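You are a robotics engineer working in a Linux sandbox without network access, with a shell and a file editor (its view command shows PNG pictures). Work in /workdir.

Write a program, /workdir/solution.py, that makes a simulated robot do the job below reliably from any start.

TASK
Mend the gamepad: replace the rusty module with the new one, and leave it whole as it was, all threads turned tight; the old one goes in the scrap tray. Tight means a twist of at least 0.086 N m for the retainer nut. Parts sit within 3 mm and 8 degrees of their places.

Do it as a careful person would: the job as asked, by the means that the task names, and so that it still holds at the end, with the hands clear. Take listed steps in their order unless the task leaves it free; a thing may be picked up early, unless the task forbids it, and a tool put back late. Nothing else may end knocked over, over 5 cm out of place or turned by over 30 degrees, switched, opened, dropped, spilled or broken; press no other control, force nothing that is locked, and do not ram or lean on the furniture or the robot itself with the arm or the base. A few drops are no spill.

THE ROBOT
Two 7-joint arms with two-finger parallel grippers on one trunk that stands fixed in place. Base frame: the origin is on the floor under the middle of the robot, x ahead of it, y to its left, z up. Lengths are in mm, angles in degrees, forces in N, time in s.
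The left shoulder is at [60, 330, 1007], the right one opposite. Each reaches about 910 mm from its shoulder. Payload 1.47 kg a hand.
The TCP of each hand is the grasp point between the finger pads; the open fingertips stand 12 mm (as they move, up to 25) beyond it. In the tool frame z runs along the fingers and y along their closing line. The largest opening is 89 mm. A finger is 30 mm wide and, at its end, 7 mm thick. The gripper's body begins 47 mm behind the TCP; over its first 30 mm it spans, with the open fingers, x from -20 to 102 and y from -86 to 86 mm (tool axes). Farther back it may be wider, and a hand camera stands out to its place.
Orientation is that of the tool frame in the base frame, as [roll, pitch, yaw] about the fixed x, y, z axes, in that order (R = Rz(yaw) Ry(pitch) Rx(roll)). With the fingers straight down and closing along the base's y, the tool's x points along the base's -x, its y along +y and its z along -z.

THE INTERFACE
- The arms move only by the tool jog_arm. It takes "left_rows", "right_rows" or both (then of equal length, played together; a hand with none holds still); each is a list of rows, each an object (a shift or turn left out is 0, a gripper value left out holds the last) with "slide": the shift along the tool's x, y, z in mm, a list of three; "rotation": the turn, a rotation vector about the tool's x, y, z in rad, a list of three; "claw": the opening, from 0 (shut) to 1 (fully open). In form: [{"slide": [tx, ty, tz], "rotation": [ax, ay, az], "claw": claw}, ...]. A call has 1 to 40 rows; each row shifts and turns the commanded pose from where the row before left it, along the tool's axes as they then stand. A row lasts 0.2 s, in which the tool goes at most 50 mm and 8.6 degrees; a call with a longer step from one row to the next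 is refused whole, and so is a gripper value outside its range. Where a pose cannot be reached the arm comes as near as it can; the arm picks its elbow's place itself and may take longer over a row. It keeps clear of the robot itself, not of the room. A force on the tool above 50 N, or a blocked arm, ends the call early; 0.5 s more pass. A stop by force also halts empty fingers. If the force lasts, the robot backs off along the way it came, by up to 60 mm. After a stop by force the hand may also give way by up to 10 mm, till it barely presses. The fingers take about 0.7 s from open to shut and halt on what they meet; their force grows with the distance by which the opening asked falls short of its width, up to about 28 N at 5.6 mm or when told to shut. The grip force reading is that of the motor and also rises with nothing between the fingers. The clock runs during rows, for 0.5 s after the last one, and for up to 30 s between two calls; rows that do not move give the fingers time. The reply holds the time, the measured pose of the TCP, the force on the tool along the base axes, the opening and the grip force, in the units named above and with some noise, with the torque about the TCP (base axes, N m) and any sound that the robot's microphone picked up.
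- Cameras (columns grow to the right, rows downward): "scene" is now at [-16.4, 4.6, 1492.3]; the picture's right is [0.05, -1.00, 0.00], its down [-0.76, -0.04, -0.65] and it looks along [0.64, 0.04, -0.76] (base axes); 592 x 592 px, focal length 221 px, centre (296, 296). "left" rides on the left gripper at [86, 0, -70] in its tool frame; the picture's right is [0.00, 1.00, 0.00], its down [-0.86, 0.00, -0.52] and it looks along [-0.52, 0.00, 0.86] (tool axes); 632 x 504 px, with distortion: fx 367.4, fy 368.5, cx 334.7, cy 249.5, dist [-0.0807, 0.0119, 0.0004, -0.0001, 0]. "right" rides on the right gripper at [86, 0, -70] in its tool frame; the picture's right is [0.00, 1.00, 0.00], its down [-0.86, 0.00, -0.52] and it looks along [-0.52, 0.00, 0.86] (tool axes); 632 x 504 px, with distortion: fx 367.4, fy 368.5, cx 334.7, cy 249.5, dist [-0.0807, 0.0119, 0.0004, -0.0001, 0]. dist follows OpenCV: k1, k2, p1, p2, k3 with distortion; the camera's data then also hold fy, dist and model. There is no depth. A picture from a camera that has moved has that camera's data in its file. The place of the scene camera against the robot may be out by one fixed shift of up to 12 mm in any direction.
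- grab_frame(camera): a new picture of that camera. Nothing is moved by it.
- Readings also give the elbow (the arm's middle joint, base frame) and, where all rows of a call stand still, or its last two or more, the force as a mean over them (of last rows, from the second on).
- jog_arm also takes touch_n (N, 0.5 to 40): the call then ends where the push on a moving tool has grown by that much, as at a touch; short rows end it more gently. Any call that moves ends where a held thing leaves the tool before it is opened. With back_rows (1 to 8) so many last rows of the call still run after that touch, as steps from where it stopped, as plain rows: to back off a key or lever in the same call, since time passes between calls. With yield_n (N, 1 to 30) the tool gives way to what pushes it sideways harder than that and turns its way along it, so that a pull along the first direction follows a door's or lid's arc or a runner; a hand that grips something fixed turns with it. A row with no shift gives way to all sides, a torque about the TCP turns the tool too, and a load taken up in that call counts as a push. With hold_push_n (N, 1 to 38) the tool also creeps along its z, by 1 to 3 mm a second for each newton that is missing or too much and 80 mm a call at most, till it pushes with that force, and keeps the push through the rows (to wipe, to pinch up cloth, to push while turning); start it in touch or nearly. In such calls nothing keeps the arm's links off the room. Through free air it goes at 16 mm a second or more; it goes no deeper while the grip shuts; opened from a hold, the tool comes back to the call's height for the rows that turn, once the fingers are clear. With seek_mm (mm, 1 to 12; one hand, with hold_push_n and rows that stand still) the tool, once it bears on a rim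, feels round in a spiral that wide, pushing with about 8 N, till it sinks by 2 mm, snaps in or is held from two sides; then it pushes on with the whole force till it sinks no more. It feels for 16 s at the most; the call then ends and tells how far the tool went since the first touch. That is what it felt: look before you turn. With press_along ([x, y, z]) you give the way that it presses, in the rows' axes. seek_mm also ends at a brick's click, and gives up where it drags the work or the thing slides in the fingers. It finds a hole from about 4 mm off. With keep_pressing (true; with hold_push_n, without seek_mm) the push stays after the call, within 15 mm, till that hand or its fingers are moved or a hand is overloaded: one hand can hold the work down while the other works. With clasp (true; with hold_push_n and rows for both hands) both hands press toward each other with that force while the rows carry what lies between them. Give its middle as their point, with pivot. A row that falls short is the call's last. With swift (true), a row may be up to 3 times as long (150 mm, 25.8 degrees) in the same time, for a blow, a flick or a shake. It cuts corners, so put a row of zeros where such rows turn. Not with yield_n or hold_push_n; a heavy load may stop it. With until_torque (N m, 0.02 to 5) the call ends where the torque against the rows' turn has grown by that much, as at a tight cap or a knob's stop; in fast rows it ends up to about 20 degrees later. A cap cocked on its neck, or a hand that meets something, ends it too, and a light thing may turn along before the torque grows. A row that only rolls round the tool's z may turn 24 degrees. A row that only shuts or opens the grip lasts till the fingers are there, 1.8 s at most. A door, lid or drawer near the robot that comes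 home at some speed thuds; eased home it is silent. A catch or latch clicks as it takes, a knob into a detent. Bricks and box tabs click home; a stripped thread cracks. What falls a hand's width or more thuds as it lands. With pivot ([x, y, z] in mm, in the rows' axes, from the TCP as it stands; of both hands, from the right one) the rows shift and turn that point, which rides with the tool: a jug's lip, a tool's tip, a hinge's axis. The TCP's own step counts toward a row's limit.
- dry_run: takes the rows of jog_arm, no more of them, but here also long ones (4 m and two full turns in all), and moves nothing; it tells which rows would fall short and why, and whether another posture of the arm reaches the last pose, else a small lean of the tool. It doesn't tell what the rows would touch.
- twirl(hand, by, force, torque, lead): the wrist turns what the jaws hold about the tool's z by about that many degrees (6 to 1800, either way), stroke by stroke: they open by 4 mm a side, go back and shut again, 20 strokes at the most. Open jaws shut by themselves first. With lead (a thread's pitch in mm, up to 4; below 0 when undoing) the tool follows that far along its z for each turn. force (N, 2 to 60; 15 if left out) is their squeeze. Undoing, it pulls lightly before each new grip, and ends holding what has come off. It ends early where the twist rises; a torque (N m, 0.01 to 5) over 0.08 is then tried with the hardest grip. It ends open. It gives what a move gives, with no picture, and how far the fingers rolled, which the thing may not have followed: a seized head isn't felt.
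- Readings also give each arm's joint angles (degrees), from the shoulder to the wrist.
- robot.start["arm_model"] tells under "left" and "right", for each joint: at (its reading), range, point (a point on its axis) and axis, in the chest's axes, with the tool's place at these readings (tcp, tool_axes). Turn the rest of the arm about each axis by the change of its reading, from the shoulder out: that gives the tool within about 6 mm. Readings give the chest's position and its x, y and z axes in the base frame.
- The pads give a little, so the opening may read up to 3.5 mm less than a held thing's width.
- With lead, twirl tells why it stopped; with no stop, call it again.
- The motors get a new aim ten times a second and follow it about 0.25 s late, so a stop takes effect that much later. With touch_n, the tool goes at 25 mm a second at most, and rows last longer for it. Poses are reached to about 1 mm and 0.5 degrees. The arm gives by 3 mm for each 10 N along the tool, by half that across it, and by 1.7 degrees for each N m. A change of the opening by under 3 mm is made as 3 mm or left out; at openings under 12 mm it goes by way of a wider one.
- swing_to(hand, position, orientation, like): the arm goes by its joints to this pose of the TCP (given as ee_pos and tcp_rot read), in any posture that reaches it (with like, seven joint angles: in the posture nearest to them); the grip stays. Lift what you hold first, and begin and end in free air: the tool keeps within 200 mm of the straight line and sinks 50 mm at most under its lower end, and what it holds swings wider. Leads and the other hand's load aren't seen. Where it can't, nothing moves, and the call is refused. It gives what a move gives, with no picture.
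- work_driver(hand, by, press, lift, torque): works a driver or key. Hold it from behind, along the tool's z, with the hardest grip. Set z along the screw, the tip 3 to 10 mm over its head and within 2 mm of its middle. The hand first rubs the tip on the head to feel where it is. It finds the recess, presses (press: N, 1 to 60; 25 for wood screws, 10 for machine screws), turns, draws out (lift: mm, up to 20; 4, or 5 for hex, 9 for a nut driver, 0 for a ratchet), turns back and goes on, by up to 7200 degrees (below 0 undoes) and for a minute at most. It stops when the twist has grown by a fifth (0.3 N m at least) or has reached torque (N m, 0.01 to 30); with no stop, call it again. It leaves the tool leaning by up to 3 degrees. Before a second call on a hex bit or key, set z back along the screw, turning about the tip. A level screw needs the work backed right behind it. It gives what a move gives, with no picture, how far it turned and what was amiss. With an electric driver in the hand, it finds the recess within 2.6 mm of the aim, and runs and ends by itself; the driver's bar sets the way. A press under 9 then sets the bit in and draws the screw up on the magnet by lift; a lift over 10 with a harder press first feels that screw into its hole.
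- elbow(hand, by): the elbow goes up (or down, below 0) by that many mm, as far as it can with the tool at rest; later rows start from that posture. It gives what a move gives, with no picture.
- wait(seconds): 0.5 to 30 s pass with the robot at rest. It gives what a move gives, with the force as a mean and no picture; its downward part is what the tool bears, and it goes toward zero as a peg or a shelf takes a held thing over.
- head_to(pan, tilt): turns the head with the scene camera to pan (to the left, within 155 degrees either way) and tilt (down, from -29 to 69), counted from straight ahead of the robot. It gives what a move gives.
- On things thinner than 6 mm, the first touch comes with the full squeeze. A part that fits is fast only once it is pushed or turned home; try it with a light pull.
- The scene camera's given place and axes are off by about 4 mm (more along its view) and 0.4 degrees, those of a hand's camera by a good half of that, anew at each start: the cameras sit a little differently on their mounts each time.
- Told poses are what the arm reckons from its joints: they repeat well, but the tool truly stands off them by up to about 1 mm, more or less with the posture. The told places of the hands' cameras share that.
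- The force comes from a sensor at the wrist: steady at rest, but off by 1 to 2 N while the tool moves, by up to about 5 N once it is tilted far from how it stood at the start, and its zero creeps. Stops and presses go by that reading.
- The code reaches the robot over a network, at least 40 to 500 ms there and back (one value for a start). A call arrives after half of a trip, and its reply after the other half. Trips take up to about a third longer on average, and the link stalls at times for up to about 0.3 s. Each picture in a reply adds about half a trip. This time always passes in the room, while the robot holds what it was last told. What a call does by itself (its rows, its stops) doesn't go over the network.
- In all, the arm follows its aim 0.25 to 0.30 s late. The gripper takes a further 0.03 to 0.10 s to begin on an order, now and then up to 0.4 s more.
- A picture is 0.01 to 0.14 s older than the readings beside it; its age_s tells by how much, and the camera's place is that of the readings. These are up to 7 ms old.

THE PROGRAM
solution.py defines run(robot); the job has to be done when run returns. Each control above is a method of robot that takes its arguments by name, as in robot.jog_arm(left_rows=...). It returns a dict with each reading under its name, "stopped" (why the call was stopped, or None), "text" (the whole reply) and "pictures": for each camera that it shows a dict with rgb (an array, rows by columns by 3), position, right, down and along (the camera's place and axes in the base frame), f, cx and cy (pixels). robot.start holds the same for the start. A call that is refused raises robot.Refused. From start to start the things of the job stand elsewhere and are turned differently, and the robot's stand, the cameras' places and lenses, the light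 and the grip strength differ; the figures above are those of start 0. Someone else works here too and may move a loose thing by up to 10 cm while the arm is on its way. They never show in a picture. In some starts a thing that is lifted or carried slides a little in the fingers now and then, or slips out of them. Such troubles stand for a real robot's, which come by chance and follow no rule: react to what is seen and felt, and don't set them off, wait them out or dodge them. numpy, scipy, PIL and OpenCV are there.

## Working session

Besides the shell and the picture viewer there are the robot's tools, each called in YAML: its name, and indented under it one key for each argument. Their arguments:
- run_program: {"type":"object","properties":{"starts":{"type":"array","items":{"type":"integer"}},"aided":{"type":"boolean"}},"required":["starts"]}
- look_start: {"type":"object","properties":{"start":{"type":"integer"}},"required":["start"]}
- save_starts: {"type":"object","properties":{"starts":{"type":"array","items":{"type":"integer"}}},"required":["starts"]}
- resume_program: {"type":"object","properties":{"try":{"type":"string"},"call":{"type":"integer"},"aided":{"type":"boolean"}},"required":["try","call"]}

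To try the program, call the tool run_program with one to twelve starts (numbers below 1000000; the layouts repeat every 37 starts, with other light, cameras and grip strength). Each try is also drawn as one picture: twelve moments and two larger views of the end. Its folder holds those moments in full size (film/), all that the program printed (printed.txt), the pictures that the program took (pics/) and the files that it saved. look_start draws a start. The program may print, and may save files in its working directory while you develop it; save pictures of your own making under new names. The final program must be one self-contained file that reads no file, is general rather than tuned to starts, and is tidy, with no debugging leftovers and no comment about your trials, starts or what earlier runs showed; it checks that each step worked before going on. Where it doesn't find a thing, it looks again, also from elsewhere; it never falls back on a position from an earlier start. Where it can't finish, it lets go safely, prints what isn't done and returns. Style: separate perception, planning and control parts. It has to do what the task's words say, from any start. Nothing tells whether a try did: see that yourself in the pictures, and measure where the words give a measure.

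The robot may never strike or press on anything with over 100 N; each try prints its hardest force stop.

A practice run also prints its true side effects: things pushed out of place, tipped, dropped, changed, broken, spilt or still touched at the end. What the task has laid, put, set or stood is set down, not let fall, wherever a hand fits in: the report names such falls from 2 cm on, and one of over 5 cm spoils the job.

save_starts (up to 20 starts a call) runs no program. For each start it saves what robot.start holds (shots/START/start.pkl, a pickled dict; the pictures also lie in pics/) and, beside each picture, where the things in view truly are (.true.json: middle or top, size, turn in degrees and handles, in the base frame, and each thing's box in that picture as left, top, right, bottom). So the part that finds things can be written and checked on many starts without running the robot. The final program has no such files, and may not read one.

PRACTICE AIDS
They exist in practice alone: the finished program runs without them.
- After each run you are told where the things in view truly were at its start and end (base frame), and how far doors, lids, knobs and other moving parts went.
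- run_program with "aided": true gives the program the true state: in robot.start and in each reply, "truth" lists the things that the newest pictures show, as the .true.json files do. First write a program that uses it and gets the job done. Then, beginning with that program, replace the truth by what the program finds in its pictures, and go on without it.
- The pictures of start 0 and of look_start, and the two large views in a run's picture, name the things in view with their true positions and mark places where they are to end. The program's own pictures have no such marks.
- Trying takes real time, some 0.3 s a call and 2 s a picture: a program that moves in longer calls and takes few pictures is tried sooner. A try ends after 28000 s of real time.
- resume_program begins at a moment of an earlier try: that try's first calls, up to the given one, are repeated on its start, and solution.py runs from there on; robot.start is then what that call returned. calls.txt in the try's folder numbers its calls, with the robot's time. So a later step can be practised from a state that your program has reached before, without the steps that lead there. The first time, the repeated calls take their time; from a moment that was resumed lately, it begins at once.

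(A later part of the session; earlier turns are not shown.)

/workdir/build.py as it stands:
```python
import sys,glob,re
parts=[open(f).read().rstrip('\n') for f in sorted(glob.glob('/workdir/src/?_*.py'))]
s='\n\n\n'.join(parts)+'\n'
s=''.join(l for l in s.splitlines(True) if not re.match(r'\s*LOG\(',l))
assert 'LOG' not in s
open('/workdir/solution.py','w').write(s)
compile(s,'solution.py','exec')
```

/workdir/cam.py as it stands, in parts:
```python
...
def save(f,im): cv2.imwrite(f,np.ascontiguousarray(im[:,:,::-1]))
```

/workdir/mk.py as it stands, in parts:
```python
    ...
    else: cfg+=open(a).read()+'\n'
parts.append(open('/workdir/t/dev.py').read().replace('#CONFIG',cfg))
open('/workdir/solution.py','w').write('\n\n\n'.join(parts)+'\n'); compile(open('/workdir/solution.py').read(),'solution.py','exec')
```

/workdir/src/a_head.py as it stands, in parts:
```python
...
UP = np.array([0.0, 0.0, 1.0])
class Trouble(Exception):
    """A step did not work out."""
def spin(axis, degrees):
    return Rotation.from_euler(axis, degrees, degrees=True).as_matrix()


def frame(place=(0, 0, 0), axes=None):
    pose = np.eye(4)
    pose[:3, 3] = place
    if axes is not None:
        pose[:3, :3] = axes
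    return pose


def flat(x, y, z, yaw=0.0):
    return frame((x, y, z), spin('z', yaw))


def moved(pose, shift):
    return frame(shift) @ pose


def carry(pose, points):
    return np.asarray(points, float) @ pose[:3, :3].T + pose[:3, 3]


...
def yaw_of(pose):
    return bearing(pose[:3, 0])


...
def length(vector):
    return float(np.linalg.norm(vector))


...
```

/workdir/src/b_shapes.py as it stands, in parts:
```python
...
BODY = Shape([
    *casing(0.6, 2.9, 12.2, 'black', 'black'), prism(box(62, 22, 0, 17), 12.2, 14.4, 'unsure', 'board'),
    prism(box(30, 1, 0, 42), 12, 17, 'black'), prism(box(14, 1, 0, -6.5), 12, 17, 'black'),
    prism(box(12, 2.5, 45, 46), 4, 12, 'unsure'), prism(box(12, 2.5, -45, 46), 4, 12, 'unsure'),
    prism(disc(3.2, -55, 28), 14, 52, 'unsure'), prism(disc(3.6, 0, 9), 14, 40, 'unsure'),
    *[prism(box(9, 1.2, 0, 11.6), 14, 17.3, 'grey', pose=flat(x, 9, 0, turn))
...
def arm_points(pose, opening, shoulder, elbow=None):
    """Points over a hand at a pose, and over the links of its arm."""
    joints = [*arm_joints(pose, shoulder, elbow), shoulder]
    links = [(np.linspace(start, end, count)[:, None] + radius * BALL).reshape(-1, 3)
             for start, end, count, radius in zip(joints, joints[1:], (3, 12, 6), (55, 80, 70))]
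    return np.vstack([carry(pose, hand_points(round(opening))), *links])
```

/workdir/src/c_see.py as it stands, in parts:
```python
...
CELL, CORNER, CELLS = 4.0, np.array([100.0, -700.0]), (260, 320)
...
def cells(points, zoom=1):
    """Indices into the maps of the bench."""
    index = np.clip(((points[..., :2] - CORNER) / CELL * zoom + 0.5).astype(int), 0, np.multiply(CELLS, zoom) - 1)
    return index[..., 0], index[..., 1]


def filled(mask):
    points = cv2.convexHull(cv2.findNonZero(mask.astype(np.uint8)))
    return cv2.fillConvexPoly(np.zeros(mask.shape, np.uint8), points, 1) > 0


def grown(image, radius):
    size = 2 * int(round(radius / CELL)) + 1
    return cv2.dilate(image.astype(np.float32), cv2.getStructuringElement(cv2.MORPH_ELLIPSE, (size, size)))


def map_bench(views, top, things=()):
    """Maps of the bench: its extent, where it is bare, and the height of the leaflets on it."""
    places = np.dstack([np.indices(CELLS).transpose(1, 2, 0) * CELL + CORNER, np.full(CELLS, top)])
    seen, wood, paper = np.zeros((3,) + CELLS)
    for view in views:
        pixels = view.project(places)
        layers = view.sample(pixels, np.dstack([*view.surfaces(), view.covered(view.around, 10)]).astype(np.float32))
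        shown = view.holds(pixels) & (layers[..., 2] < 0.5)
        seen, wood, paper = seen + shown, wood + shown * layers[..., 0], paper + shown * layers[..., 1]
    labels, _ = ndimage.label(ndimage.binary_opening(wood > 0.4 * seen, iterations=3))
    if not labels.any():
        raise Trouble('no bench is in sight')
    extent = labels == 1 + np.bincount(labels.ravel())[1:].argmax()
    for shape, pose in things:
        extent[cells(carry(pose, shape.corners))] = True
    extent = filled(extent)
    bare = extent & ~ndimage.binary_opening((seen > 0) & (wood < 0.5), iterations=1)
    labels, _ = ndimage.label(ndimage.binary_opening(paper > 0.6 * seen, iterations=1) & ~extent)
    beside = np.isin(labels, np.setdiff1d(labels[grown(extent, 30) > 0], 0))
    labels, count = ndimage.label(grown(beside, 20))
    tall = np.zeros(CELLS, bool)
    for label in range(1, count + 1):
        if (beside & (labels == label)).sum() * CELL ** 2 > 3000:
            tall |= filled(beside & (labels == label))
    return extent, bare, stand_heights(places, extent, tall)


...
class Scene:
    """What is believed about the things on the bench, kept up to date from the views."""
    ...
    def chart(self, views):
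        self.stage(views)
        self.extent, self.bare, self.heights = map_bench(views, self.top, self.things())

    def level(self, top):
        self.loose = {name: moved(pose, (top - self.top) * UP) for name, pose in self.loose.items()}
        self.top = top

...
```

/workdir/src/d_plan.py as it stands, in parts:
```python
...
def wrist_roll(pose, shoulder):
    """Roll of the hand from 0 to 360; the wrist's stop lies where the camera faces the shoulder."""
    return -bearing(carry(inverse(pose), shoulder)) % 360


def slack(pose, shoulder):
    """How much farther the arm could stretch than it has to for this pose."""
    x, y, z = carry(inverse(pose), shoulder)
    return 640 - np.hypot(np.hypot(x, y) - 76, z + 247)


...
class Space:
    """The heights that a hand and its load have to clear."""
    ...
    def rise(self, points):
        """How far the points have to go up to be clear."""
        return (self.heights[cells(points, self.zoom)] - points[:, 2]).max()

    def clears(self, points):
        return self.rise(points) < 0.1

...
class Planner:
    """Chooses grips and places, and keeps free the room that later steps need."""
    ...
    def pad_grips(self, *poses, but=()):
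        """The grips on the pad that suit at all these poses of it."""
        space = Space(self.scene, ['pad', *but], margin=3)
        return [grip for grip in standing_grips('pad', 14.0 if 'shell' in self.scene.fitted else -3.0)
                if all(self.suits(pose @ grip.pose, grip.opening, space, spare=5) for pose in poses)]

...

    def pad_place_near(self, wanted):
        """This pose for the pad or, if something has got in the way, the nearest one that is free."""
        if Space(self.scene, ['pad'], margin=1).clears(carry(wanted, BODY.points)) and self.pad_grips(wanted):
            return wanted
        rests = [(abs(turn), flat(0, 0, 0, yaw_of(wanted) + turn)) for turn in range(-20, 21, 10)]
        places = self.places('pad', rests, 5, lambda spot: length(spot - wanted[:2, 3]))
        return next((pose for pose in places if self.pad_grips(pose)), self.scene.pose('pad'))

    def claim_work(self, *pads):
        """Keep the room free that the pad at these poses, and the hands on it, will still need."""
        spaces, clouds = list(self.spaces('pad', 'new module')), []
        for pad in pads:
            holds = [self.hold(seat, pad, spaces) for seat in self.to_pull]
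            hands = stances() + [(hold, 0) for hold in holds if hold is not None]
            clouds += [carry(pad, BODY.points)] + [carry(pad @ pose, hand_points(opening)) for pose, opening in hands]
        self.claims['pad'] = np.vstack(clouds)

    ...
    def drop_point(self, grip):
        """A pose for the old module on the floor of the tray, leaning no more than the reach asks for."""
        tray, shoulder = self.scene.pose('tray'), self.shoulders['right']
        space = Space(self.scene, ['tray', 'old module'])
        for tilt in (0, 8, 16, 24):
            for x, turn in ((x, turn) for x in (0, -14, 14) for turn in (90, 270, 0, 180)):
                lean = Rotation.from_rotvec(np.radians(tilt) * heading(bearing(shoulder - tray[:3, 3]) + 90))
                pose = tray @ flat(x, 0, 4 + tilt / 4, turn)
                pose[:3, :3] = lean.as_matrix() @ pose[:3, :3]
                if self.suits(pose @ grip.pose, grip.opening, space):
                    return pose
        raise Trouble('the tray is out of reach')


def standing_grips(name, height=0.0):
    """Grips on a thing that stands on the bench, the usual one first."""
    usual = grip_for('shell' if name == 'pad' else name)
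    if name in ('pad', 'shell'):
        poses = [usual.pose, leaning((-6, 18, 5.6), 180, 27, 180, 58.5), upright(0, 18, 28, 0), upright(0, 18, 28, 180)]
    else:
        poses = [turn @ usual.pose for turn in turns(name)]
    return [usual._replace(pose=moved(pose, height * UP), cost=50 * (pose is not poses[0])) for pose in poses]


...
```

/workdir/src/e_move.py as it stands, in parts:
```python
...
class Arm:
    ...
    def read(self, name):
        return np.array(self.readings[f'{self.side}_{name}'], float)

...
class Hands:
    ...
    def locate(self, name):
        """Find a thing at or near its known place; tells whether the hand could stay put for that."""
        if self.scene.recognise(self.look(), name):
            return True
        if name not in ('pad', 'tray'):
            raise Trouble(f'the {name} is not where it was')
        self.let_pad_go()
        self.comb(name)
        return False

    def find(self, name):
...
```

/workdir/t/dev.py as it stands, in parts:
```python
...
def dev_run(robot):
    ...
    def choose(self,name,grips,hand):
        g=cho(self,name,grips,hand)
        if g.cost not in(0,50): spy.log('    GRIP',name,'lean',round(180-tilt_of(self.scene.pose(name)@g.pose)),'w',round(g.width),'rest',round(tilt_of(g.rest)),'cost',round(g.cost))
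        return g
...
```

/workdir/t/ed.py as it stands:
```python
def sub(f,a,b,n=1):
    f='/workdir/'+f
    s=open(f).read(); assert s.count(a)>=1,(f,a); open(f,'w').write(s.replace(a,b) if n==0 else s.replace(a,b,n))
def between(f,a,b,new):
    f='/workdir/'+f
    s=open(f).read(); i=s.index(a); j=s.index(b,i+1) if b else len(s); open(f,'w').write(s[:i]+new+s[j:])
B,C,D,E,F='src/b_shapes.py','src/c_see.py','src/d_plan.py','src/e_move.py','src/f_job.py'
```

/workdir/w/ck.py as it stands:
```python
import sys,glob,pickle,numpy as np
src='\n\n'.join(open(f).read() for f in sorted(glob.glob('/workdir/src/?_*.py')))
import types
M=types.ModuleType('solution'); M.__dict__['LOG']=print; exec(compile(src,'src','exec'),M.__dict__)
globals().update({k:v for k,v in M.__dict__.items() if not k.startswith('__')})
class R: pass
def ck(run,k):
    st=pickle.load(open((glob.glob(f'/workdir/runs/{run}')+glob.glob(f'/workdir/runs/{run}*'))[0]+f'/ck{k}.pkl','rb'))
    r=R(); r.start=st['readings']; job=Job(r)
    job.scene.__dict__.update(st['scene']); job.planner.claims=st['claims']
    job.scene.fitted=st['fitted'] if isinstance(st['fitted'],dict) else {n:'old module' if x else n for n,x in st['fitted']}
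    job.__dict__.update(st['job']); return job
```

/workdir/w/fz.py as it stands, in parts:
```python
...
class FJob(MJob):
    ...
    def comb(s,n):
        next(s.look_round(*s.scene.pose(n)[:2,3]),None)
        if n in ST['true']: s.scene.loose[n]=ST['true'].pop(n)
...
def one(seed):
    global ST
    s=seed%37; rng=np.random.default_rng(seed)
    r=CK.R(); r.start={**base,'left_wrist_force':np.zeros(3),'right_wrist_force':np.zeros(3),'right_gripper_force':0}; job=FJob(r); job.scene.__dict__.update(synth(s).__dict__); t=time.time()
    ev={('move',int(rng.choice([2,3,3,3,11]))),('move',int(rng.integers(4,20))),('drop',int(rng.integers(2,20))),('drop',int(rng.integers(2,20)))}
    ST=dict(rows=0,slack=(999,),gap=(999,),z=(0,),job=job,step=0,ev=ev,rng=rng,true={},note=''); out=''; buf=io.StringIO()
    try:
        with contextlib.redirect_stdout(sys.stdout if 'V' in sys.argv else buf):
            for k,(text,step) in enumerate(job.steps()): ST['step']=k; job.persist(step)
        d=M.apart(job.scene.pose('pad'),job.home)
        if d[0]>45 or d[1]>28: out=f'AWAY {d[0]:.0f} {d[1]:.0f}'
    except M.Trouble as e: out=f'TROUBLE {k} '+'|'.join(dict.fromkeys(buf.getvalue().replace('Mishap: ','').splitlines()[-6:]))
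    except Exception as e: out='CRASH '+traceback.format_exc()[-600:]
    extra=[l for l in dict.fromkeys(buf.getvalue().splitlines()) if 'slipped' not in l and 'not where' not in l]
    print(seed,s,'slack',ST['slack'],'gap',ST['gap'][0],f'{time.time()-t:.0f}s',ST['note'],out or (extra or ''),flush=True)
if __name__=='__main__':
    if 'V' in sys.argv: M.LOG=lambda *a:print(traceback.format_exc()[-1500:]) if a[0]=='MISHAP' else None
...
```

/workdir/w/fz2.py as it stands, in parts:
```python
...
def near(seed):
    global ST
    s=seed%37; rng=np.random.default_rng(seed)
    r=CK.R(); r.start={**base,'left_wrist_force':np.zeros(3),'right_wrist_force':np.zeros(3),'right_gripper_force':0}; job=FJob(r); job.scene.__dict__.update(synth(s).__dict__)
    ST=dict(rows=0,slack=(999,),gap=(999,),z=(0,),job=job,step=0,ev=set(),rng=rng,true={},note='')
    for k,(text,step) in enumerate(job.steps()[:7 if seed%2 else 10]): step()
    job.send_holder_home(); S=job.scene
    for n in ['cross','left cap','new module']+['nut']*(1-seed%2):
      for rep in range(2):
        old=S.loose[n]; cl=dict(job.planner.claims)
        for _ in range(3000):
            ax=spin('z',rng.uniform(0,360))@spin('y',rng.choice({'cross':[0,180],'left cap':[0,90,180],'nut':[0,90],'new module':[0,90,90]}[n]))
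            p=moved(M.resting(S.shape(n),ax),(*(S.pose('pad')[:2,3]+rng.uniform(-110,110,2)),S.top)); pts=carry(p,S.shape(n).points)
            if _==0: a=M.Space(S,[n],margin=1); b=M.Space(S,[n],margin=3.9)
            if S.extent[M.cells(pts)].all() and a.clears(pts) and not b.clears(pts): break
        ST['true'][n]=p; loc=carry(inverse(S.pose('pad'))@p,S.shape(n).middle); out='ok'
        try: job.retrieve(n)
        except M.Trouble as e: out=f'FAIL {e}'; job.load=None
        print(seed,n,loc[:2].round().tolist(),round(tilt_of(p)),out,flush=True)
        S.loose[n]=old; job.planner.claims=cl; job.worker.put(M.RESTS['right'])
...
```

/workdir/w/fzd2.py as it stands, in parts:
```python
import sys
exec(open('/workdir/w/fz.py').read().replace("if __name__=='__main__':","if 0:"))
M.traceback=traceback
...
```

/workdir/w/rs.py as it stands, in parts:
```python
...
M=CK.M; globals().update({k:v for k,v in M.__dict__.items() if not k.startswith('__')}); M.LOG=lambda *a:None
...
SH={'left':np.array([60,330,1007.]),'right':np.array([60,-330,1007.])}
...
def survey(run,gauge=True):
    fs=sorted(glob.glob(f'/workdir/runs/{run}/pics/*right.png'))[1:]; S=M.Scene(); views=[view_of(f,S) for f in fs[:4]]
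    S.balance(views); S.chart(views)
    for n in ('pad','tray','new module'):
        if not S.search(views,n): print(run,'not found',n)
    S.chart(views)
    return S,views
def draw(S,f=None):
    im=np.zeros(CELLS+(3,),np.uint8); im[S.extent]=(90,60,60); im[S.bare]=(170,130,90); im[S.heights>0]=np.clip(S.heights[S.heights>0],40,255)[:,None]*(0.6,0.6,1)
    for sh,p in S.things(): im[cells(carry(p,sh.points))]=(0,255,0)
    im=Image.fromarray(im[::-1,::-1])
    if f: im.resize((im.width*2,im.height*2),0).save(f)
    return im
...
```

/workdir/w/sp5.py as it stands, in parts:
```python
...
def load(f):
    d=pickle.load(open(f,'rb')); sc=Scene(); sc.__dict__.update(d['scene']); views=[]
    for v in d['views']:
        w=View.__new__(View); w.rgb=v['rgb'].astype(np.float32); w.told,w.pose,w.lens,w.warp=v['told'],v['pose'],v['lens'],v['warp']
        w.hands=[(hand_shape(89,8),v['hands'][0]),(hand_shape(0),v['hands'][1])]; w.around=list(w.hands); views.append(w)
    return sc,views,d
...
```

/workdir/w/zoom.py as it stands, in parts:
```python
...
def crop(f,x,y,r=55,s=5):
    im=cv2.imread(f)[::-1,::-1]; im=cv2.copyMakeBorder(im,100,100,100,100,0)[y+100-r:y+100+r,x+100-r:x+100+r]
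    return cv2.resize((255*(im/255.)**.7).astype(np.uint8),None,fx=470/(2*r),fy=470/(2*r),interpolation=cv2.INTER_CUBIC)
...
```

View /workdir/v/rs.png

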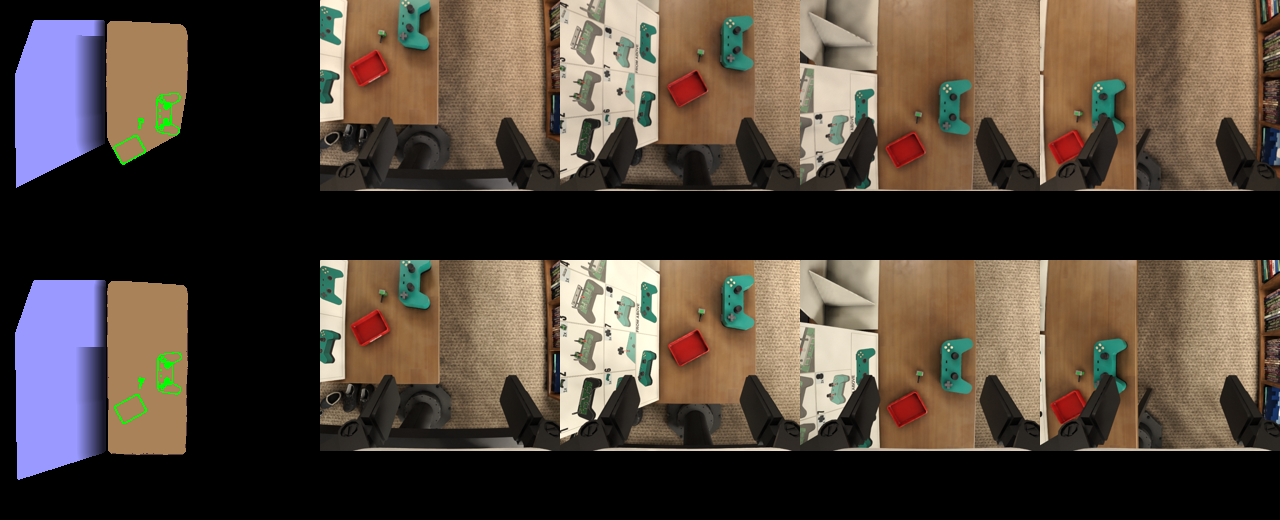

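```bash
cd /workdir && PYTHONPATH=t python3 - <<'EOF'
from ed import *
between(C,"    labels, _ = ndimage.label(ndimage.binary_opening(wood > 0.4 * seen, iterations=3))","    bare = extent & ~",
'''    wooden, under = ndimage.binary_opening(wood > 0.4 * seen, iterations=3), np.zeros(CELLS, bool)
    if not wooden.any():
        raise Trouble('no bench is in sight')
    for shape, pose in things:
        under[cells(carry(pose, shape.points))] = True
    labels, _ = ndimage.label(wooden | (grown(under, 28) > 0))  # A row of things may cut the bare wood in two.
    extent = filled(under | wooden & (labels == np.bincount(labels[wooden]).argmax()))
''')
sub(D,"""    return [usual._replace(pose=moved(pose, height * UP), cost=50 * (pose is not poses[0])) for pose in poses]""",
"""    unusual = 120 if name in ('cross', 'bar') else 50  # These two are to go back the way round that they were.
    return [usual._replace(pose=moved(pose, height * UP), cost=unusual * (pose is not poses[0])) for pose in poses]""")
sub('t/dev.py','not in(0,50)','not in(0,50,120)')
EOF
cat > w/rsall.py <<'EOF'
from rs import *
import os
for run in sys.argv[1:]:
    try:
        S,views=survey(run); pickle.dump(S.__dict__,open(f'/workdir/w/sv/{run}.pkl','wb'))
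    except Exception as e: print(run,repr(e))
EOF
mkdir -p w/sv; python3 - <<'EOF' > w/svlist.txt
import glob,json
best={}
for d in sorted(glob.glob('/workdir/runs/*_start*')):
    fs=sorted(glob.glob(d+'/pics/*right.json'))[1:5]
    if len(fs)==4 and all(abs(json.load(open(f))['position'][2]-1200)<8 for f in fs) and abs(json.load(open(fs[0]))['position'][0]-450)<8 and abs(json.load(open(fs[3]))['position'][1]+280)<8 and int(fs[0].split('/')[-1][:3])<12: best[int(d.split('start')[1].split('_')[0])]=d.split('/')[-1]
print('\n'.join(best.values()))
EOF
wc -l w/svlist.txt; cd w; export OMP_NUM_THREADS=1 OPENBLAS_NUM_THREADS=1; timeout 570 xargs -P2 -n6 python3 rsall.py < svlist.txt; ls sv | wc -l
```

```text
69 w/svlist.txt
69
```

```bash
cd /workdir/w && cat > svshow.py <<'EOF'
from rs import *
from PIL import ImageDraw
fs=sorted(glob.glob('/workdir/w/sv/*.pkl'),key=lambda f:(int(f.split('start')[1][:-4].split('_')[0])%37,f))
W,H=130,130; out=Image.new('RGB',(10*W,7*H))
for k,f in enumerate(fs[:70]):
    S=M.Scene(); S.__dict__.update(pickle.load(open(f,'rb'))); s=int(f.split('start')[1][:-4].split('_')[0])
    im=draw(S).crop((50,0,310,260)).resize((W,H)); ImageDraw.Draw(im).text((2,118),f'{s%37}: {s}',fill='yellow'); out.paste(im,(k%10*W,k//10*H))
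out.save('/workdir/v/sv.png')
EOF
python3 svshow.py
```

```text
(no output)
```

View /workdir/v/sv.png

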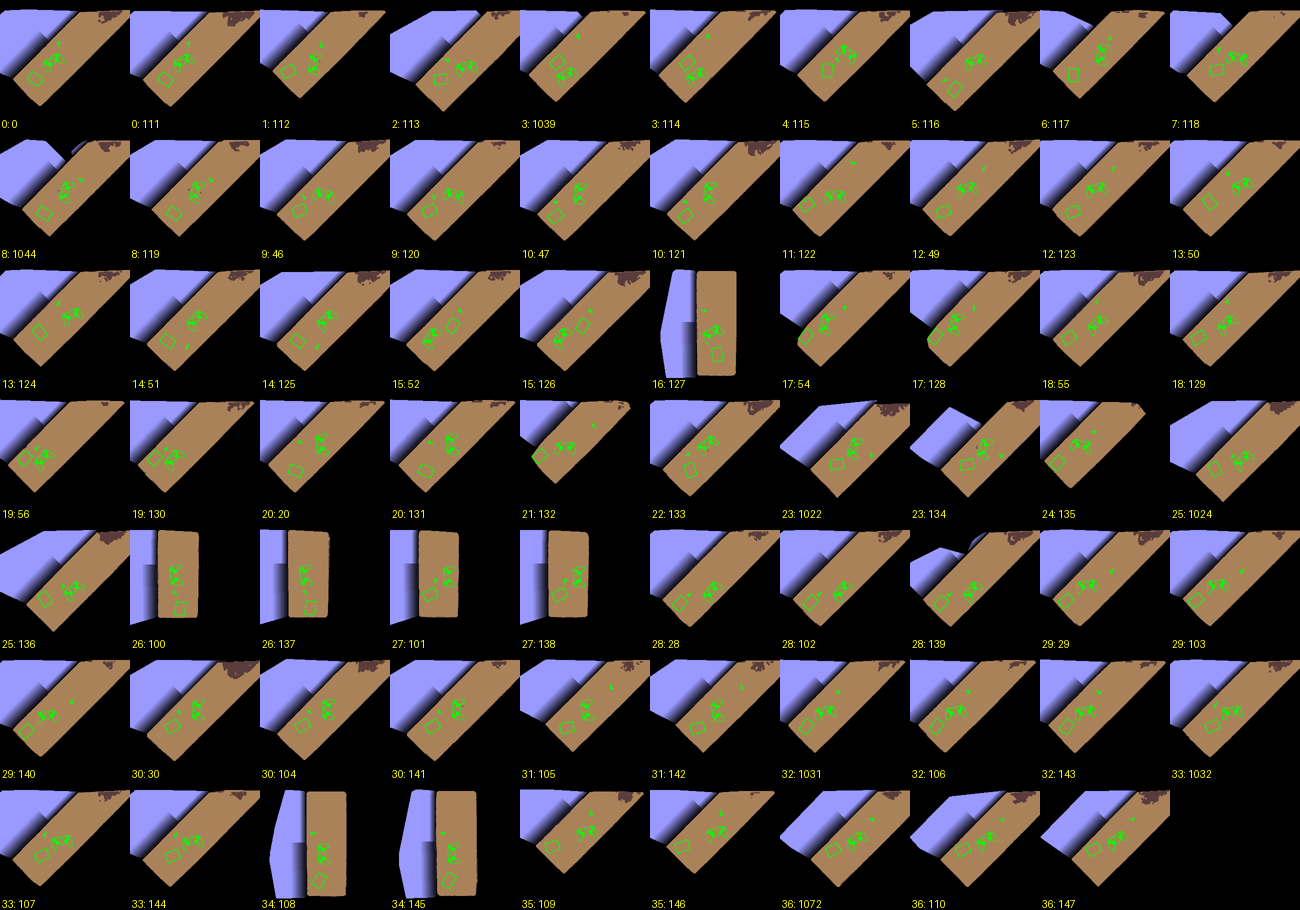

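```bash
cd /workdir && PYTHONPATH=t python3 - <<'EOF'
from ed import *
sub(F,"""                self.comb(name)
        scene.chart(views)
""","""                self.comb(name)
            scene.chart(views)
""")
EOF
cd w && cat > fz4.py <<'EOF'
"""whole job on recorded surveys (seed<1000) or on shuffled layouts"""
import sys
exec(open('/workdir/w/fz.py').read().replace("if __name__=='__main__':","if 0:").replace("    ST=dict(rows=0","    ev=set()\n    ST=dict(rows=0"))
M.traceback=traceback
FS=sorted(glob.glob('/workdir/w/sv/*.pkl'))
def load(f): S=M.Scene(); S.__dict__.update(pickle.load(open(f,'rb'))); return S
def layout(seed):
    rng=np.random.default_rng(seed)
    if seed<1000: return load(FS[seed])
    while True:
        S=load(rng.choice(FS)); old=dict(S.loose); S.loose={}; inland=4*ndimage.distance_transform_edt(S.bare)
        for n in ('pad','tray','new module'):
            for _ in range(100):
                p=frame(old[n][:3,3]+np.r_[rng.uniform(-1,1,2)*(90 if n=='new module' else 45),0],spin('z',rng.uniform(-1,1)*(25 if n=='pad' else 180))@old[n][:3,:3]); pts=carry(p,S.shape(n,p).points)
                if inland[M.cells(pts)].min()>8 and M.Space(S,margin=14).clears(pts) and length(p[:2,3]-SH['right'][:2])<(830 if n=='new module' else 730): S.loose[n]=p; break
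        if len(S.loose)==3: return S
if __name__=='__main__':
  if 'V' in sys.argv: M.LOG=lambda *a:print(traceback.format_exc()[-1500:]) if a[0]=='MISHAP' else None
  for a in sys.argv[1:]:
    if a.isdigit(): synth=lambda s:layout(int(a)); one(int(a))
EOF
export OMP_NUM_THREADS=1 OPENBLAS_NUM_THREADS=1; ( (seq 0 68; seq 1000 1199) | xargs -P 2 -n4 python3 fz4.py > fz4.txt 2>&1; echo done >> fz4.txt) > /dev/null 2>&1 & sleep 570; wc -l fz4.txt
```

```text
107 fz4.txt
```

```bash
cd /workdir/w; sleep 575; wc -l fz4.txt
```

```text
181 fz4.txt
```

```bash
cd /workdir/w; for i in $(seq 57); do grep -q ^done fz4.txt && break; sleep 10; done; wc -l fz4.txt
```

```text
257 fz4.txt
```

```bash
cd /workdir/w; for i in $(seq 57); do grep -q ^done fz4.txt && break; sleep 10; done; wc -l fz4.txt; grep -E "TROUBLE|AWAY|CRASH|Mishap|slack \(-(1[0-9]|[2-9][0-9])" fz4.txt | cut -c1-260
```

```text
270 fz4.txt
1030 31 slack (37, 6, 'right') gap 200 26s  TROUBLE 11 the tray is out of reach.
1054 18 slack (48, 1, 'right') gap 331 139s  TROUBLE 2 there is no room to work on the pad.
1106 33 slack (55, 0, 'right') gap 331 144s  TROUBLE 2 there is no room to work on the pad.
1129 19 slack (40, 1, 'right') gap 331 161s  TROUBLE 2 there is no room to work on the pad.
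1139 29 slack (41, 1, 'right') gap 331 43s  TROUBLE 2 there is no room to work on the pad.
1172 25 slack (-1, 2, 'right') gap 197 25s  TROUBLE 19 no grip suits the pad.
1180 33 slack (4, 2, 'right') gap 201 20s  TROUBLE 19 no grip suits the pad.
```

```bash
cd /workdir/w; cat > fz4s.py <<'EOF'
import sys
seeds=[int(a) for a in sys.argv[1:]]; sys.argv=sys.argv[:1]
exec(open('/workdir/w/fz4.py').read())
from rs import draw,Image
from PIL import ImageDraw
out=Image.new('RGB',(4*300,2*300))
for k,s in enumerate(seeds):
    S=layout(s); im=draw(S).crop((70,40,270,240)).resize((300,300)); ImageDraw.Draw(im).text((2,280),str(s),fill='yellow'); out.paste(im,(k%4*300,k//4*300))
    P=M.Planner(S,SH); pad=S.pose('pad'); sp=M.Space(S,['pad','new module'],margin=3)
    print(s,{n:(p[:2,3].round().tolist(),round(yaw_of(p))) for n,p in S.loose.items()},[(round(min(M.slack(pad@g.pose,SH['right']),M.slack(moved(pad@g.pose,70*UP),SH['right']))),round(M.wrist_roll(pad@g.pose,SH['right'])),round(sp.rise(M.arm_points(pad@g.pose,g.opening,SH['right'])))) for g in M.standing_grips('pad',14.)])
out.save('/workdir/v/f4.png')
EOF
python3 fz4s.py 1030 1054 1106 1129 1139 1172 1180
```

```text
1030 {'pad': ([503.0, -107.0], 6), 'tray': ([293.0, -140.0], 22), 'new module': ([644.0, -31.0], -103)} [(90, 21, -27), (308, 212, -27), (204, 23, -27), (204, 203, -27)]
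1054 {'pad': ([686.0, -22.0], 25), 'tray': ([470.0, -40.0], 99), 'new module': ([533.0, 9.0], 42)} [(-112, 3, -27), (122, 184, -27), (10, 3, -27), (10, 183, -27)]
1106 {'pad': ([682.0, 38.0], -2), 'tray': ([450.0, 4.0], 18), 'new module': ([579.0, 113.0], -135)} [(-126, 32, -27), (69, 223, -27), (-23, 34, -27), (-23, 214, -27)]
1129 {'pad': ([696.0, -1.0], 18), 'tray': ([452.0, -7.0], -31), 'new module': ([510.0, 109.0], -156)} [(-130, 10, -27), (100, 194, -27), (-9, 11, -27), (-9, 191, -27)]
1139 {'pad': ([658.0, -59.0], -19), 'tray': ([506.0, 24.0], 16), 'new module': ([629.0, 53.0], 149)} [(-50, 41, -27), (118, 235, -27), (40, 44, -27), (40, 224, -27)]
1172 {'pad': ([732.0, -163.0], -74), 'tray': ([590.0, 93.0], 63), 'new module': ([827.0, -146.0], -61)} [(-13, 80, -27), (-4, 276, -27), (-1, 88, -27), (-1, 268, -27)]
1180 {'pad': ([737.0, -168.0], -69), 'tray': ([603.0, 75.0], -169), 'new module': ([834.0, -180.0], -80)} [(-26, 76, -27), (4, 272, -27), (-4, 83, -27), (-4, 263, -27)]
```

View /workdir/v/f4.png

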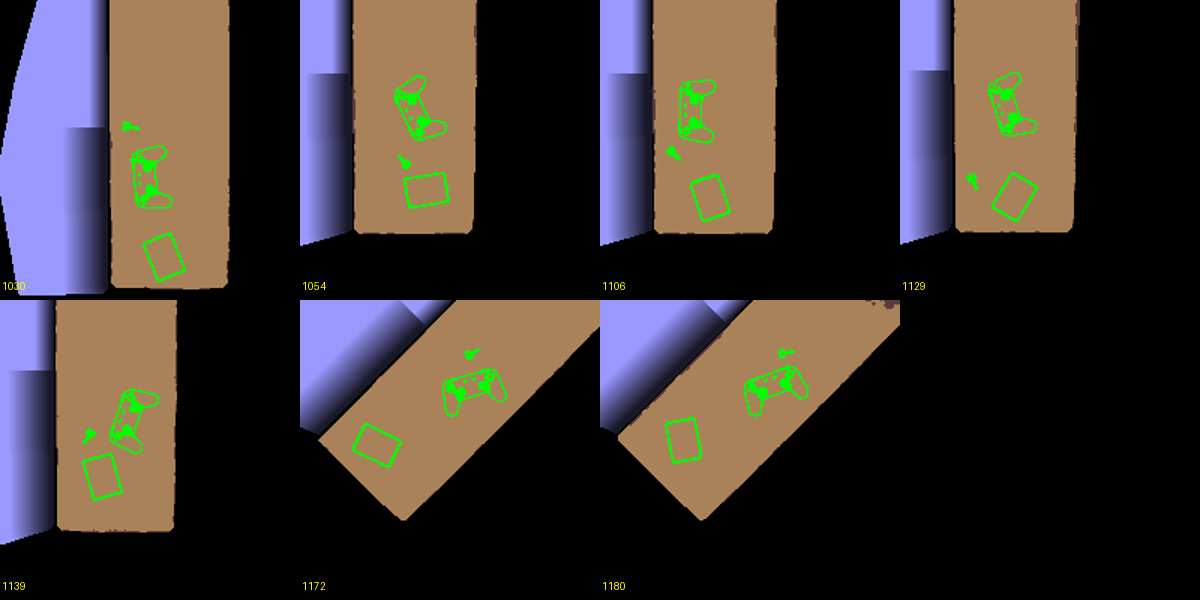

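```bash
cd /workdir && PYTHONPATH=t python3 - <<'EOF'
from ed import *
between(D,'    def pad_place_near(self, wanted):','    def claim_work',
'''    def pad_place_near(self, wanted):
        """This pose for the pad or, if it is not free or not within reach, the nearest one that is."""
        now = self.scene.pose('pad')
        if Space(self.scene, ['pad'], margin=1).clears(carry(wanted, BODY.points)) and self.pad_grips(now, wanted):
            return wanted
        rests = [(abs(turn), flat(0, 0, 0, yaw_of(wanted) + turn)) for turn in range(-20, 21, 10)]
        places = self.places('pad', rests, 5, lambda spot: length(spot - wanted[:2, 3]))
        return next((pose for pose in places if self.pad_grips(now, pose)), now)

''')
sub(D,"for tilt in (0, 8, 16, 24):","for tilt in (0, 8, -8, 16, -16, 24):")
sub(D,"4 + tilt / 4, turn)","4 + abs(tilt) / 4, turn)")
sub('w/fz4.py',"    while True:\n","""    if seed>=5000:
        lay=lambda f:int(f.split('start')[1][:-4].split('_')[0])%37
        want=[26,27,16,34,35,4,6,7,21,22,24,13,26,27,32,17][seed%16]; S=load(rng.choice([f for f in FS if lay(f)==want])); d=rng.uniform(-4,4,2); S.level(740+rng.uniform(-3,3))
        S.loose={n:frame(p[:3,3]+np.r_[d+rng.uniform(-3,3,2),0],spin('z',rng.uniform(-1.5,1.5))@p[:3,:3]) for n,p in S.loose.items()}
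        k=tuple(rng.integers(-1,2,2)); S.extent,S.bare,S.heights=[np.roll(a,k,(0,1)) for a in (S.extent,S.bare,S.heights)]
        if rng.random()<.4: S.extent=ndimage.binary_erosion(S.extent); S.bare&=S.extent
        print('L%d'%want,end=' '); return S
    while True:
""")
EOF
cd w; export OMP_NUM_THREADS=1 OPENBLAS_NUM_THREADS=1; python3 fz4.py 1030 1172 1180;  ( seq 5000 5127 | xargs -P 2 -n4 python3 fz4.py > fz5.txt 2>&1; echo done >> fz5.txt) > /dev/null 2>&1 & sleep 480; wc -l fz5.txt
```

```text
1030 31 slack (37, 16, 'right') gap 200 30s  
1172 25 slack (-1, 2, 'right') gap 197 24s  
1180 33 slack (4, 2, 'right') gap 201 21s  
40 fz5.txt
```

```bash
cd /workdir/w; sleep 575; wc -l fz5.txt
```

```text
86 fz5.txt
```

```bash
cd /workdir/w; sleep 575; wc -l fz5.txt
```

```text
129 fz5.txt
```

```bash
cd /workdir/w; for i in $(seq 57); do grep -q ^done fz5.txt && break; sleep 10; done; wc -l fz5.txt; grep -E "TROUBLE|AWAY|CRASH|Mishap|slack \(-(1[0-9]|[2-9][0-9])" fz5.txt | cut -c1-260
```

```text
129 fz5.txt
```

```bash
cd /workdir && python3 build.py && cp -r src src_bak_074 && cp solution.py w/cand_074.py && md5sum solution.py
```

```text
fe3499706ece5f6a7ff37d097a005348  solution.py
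```

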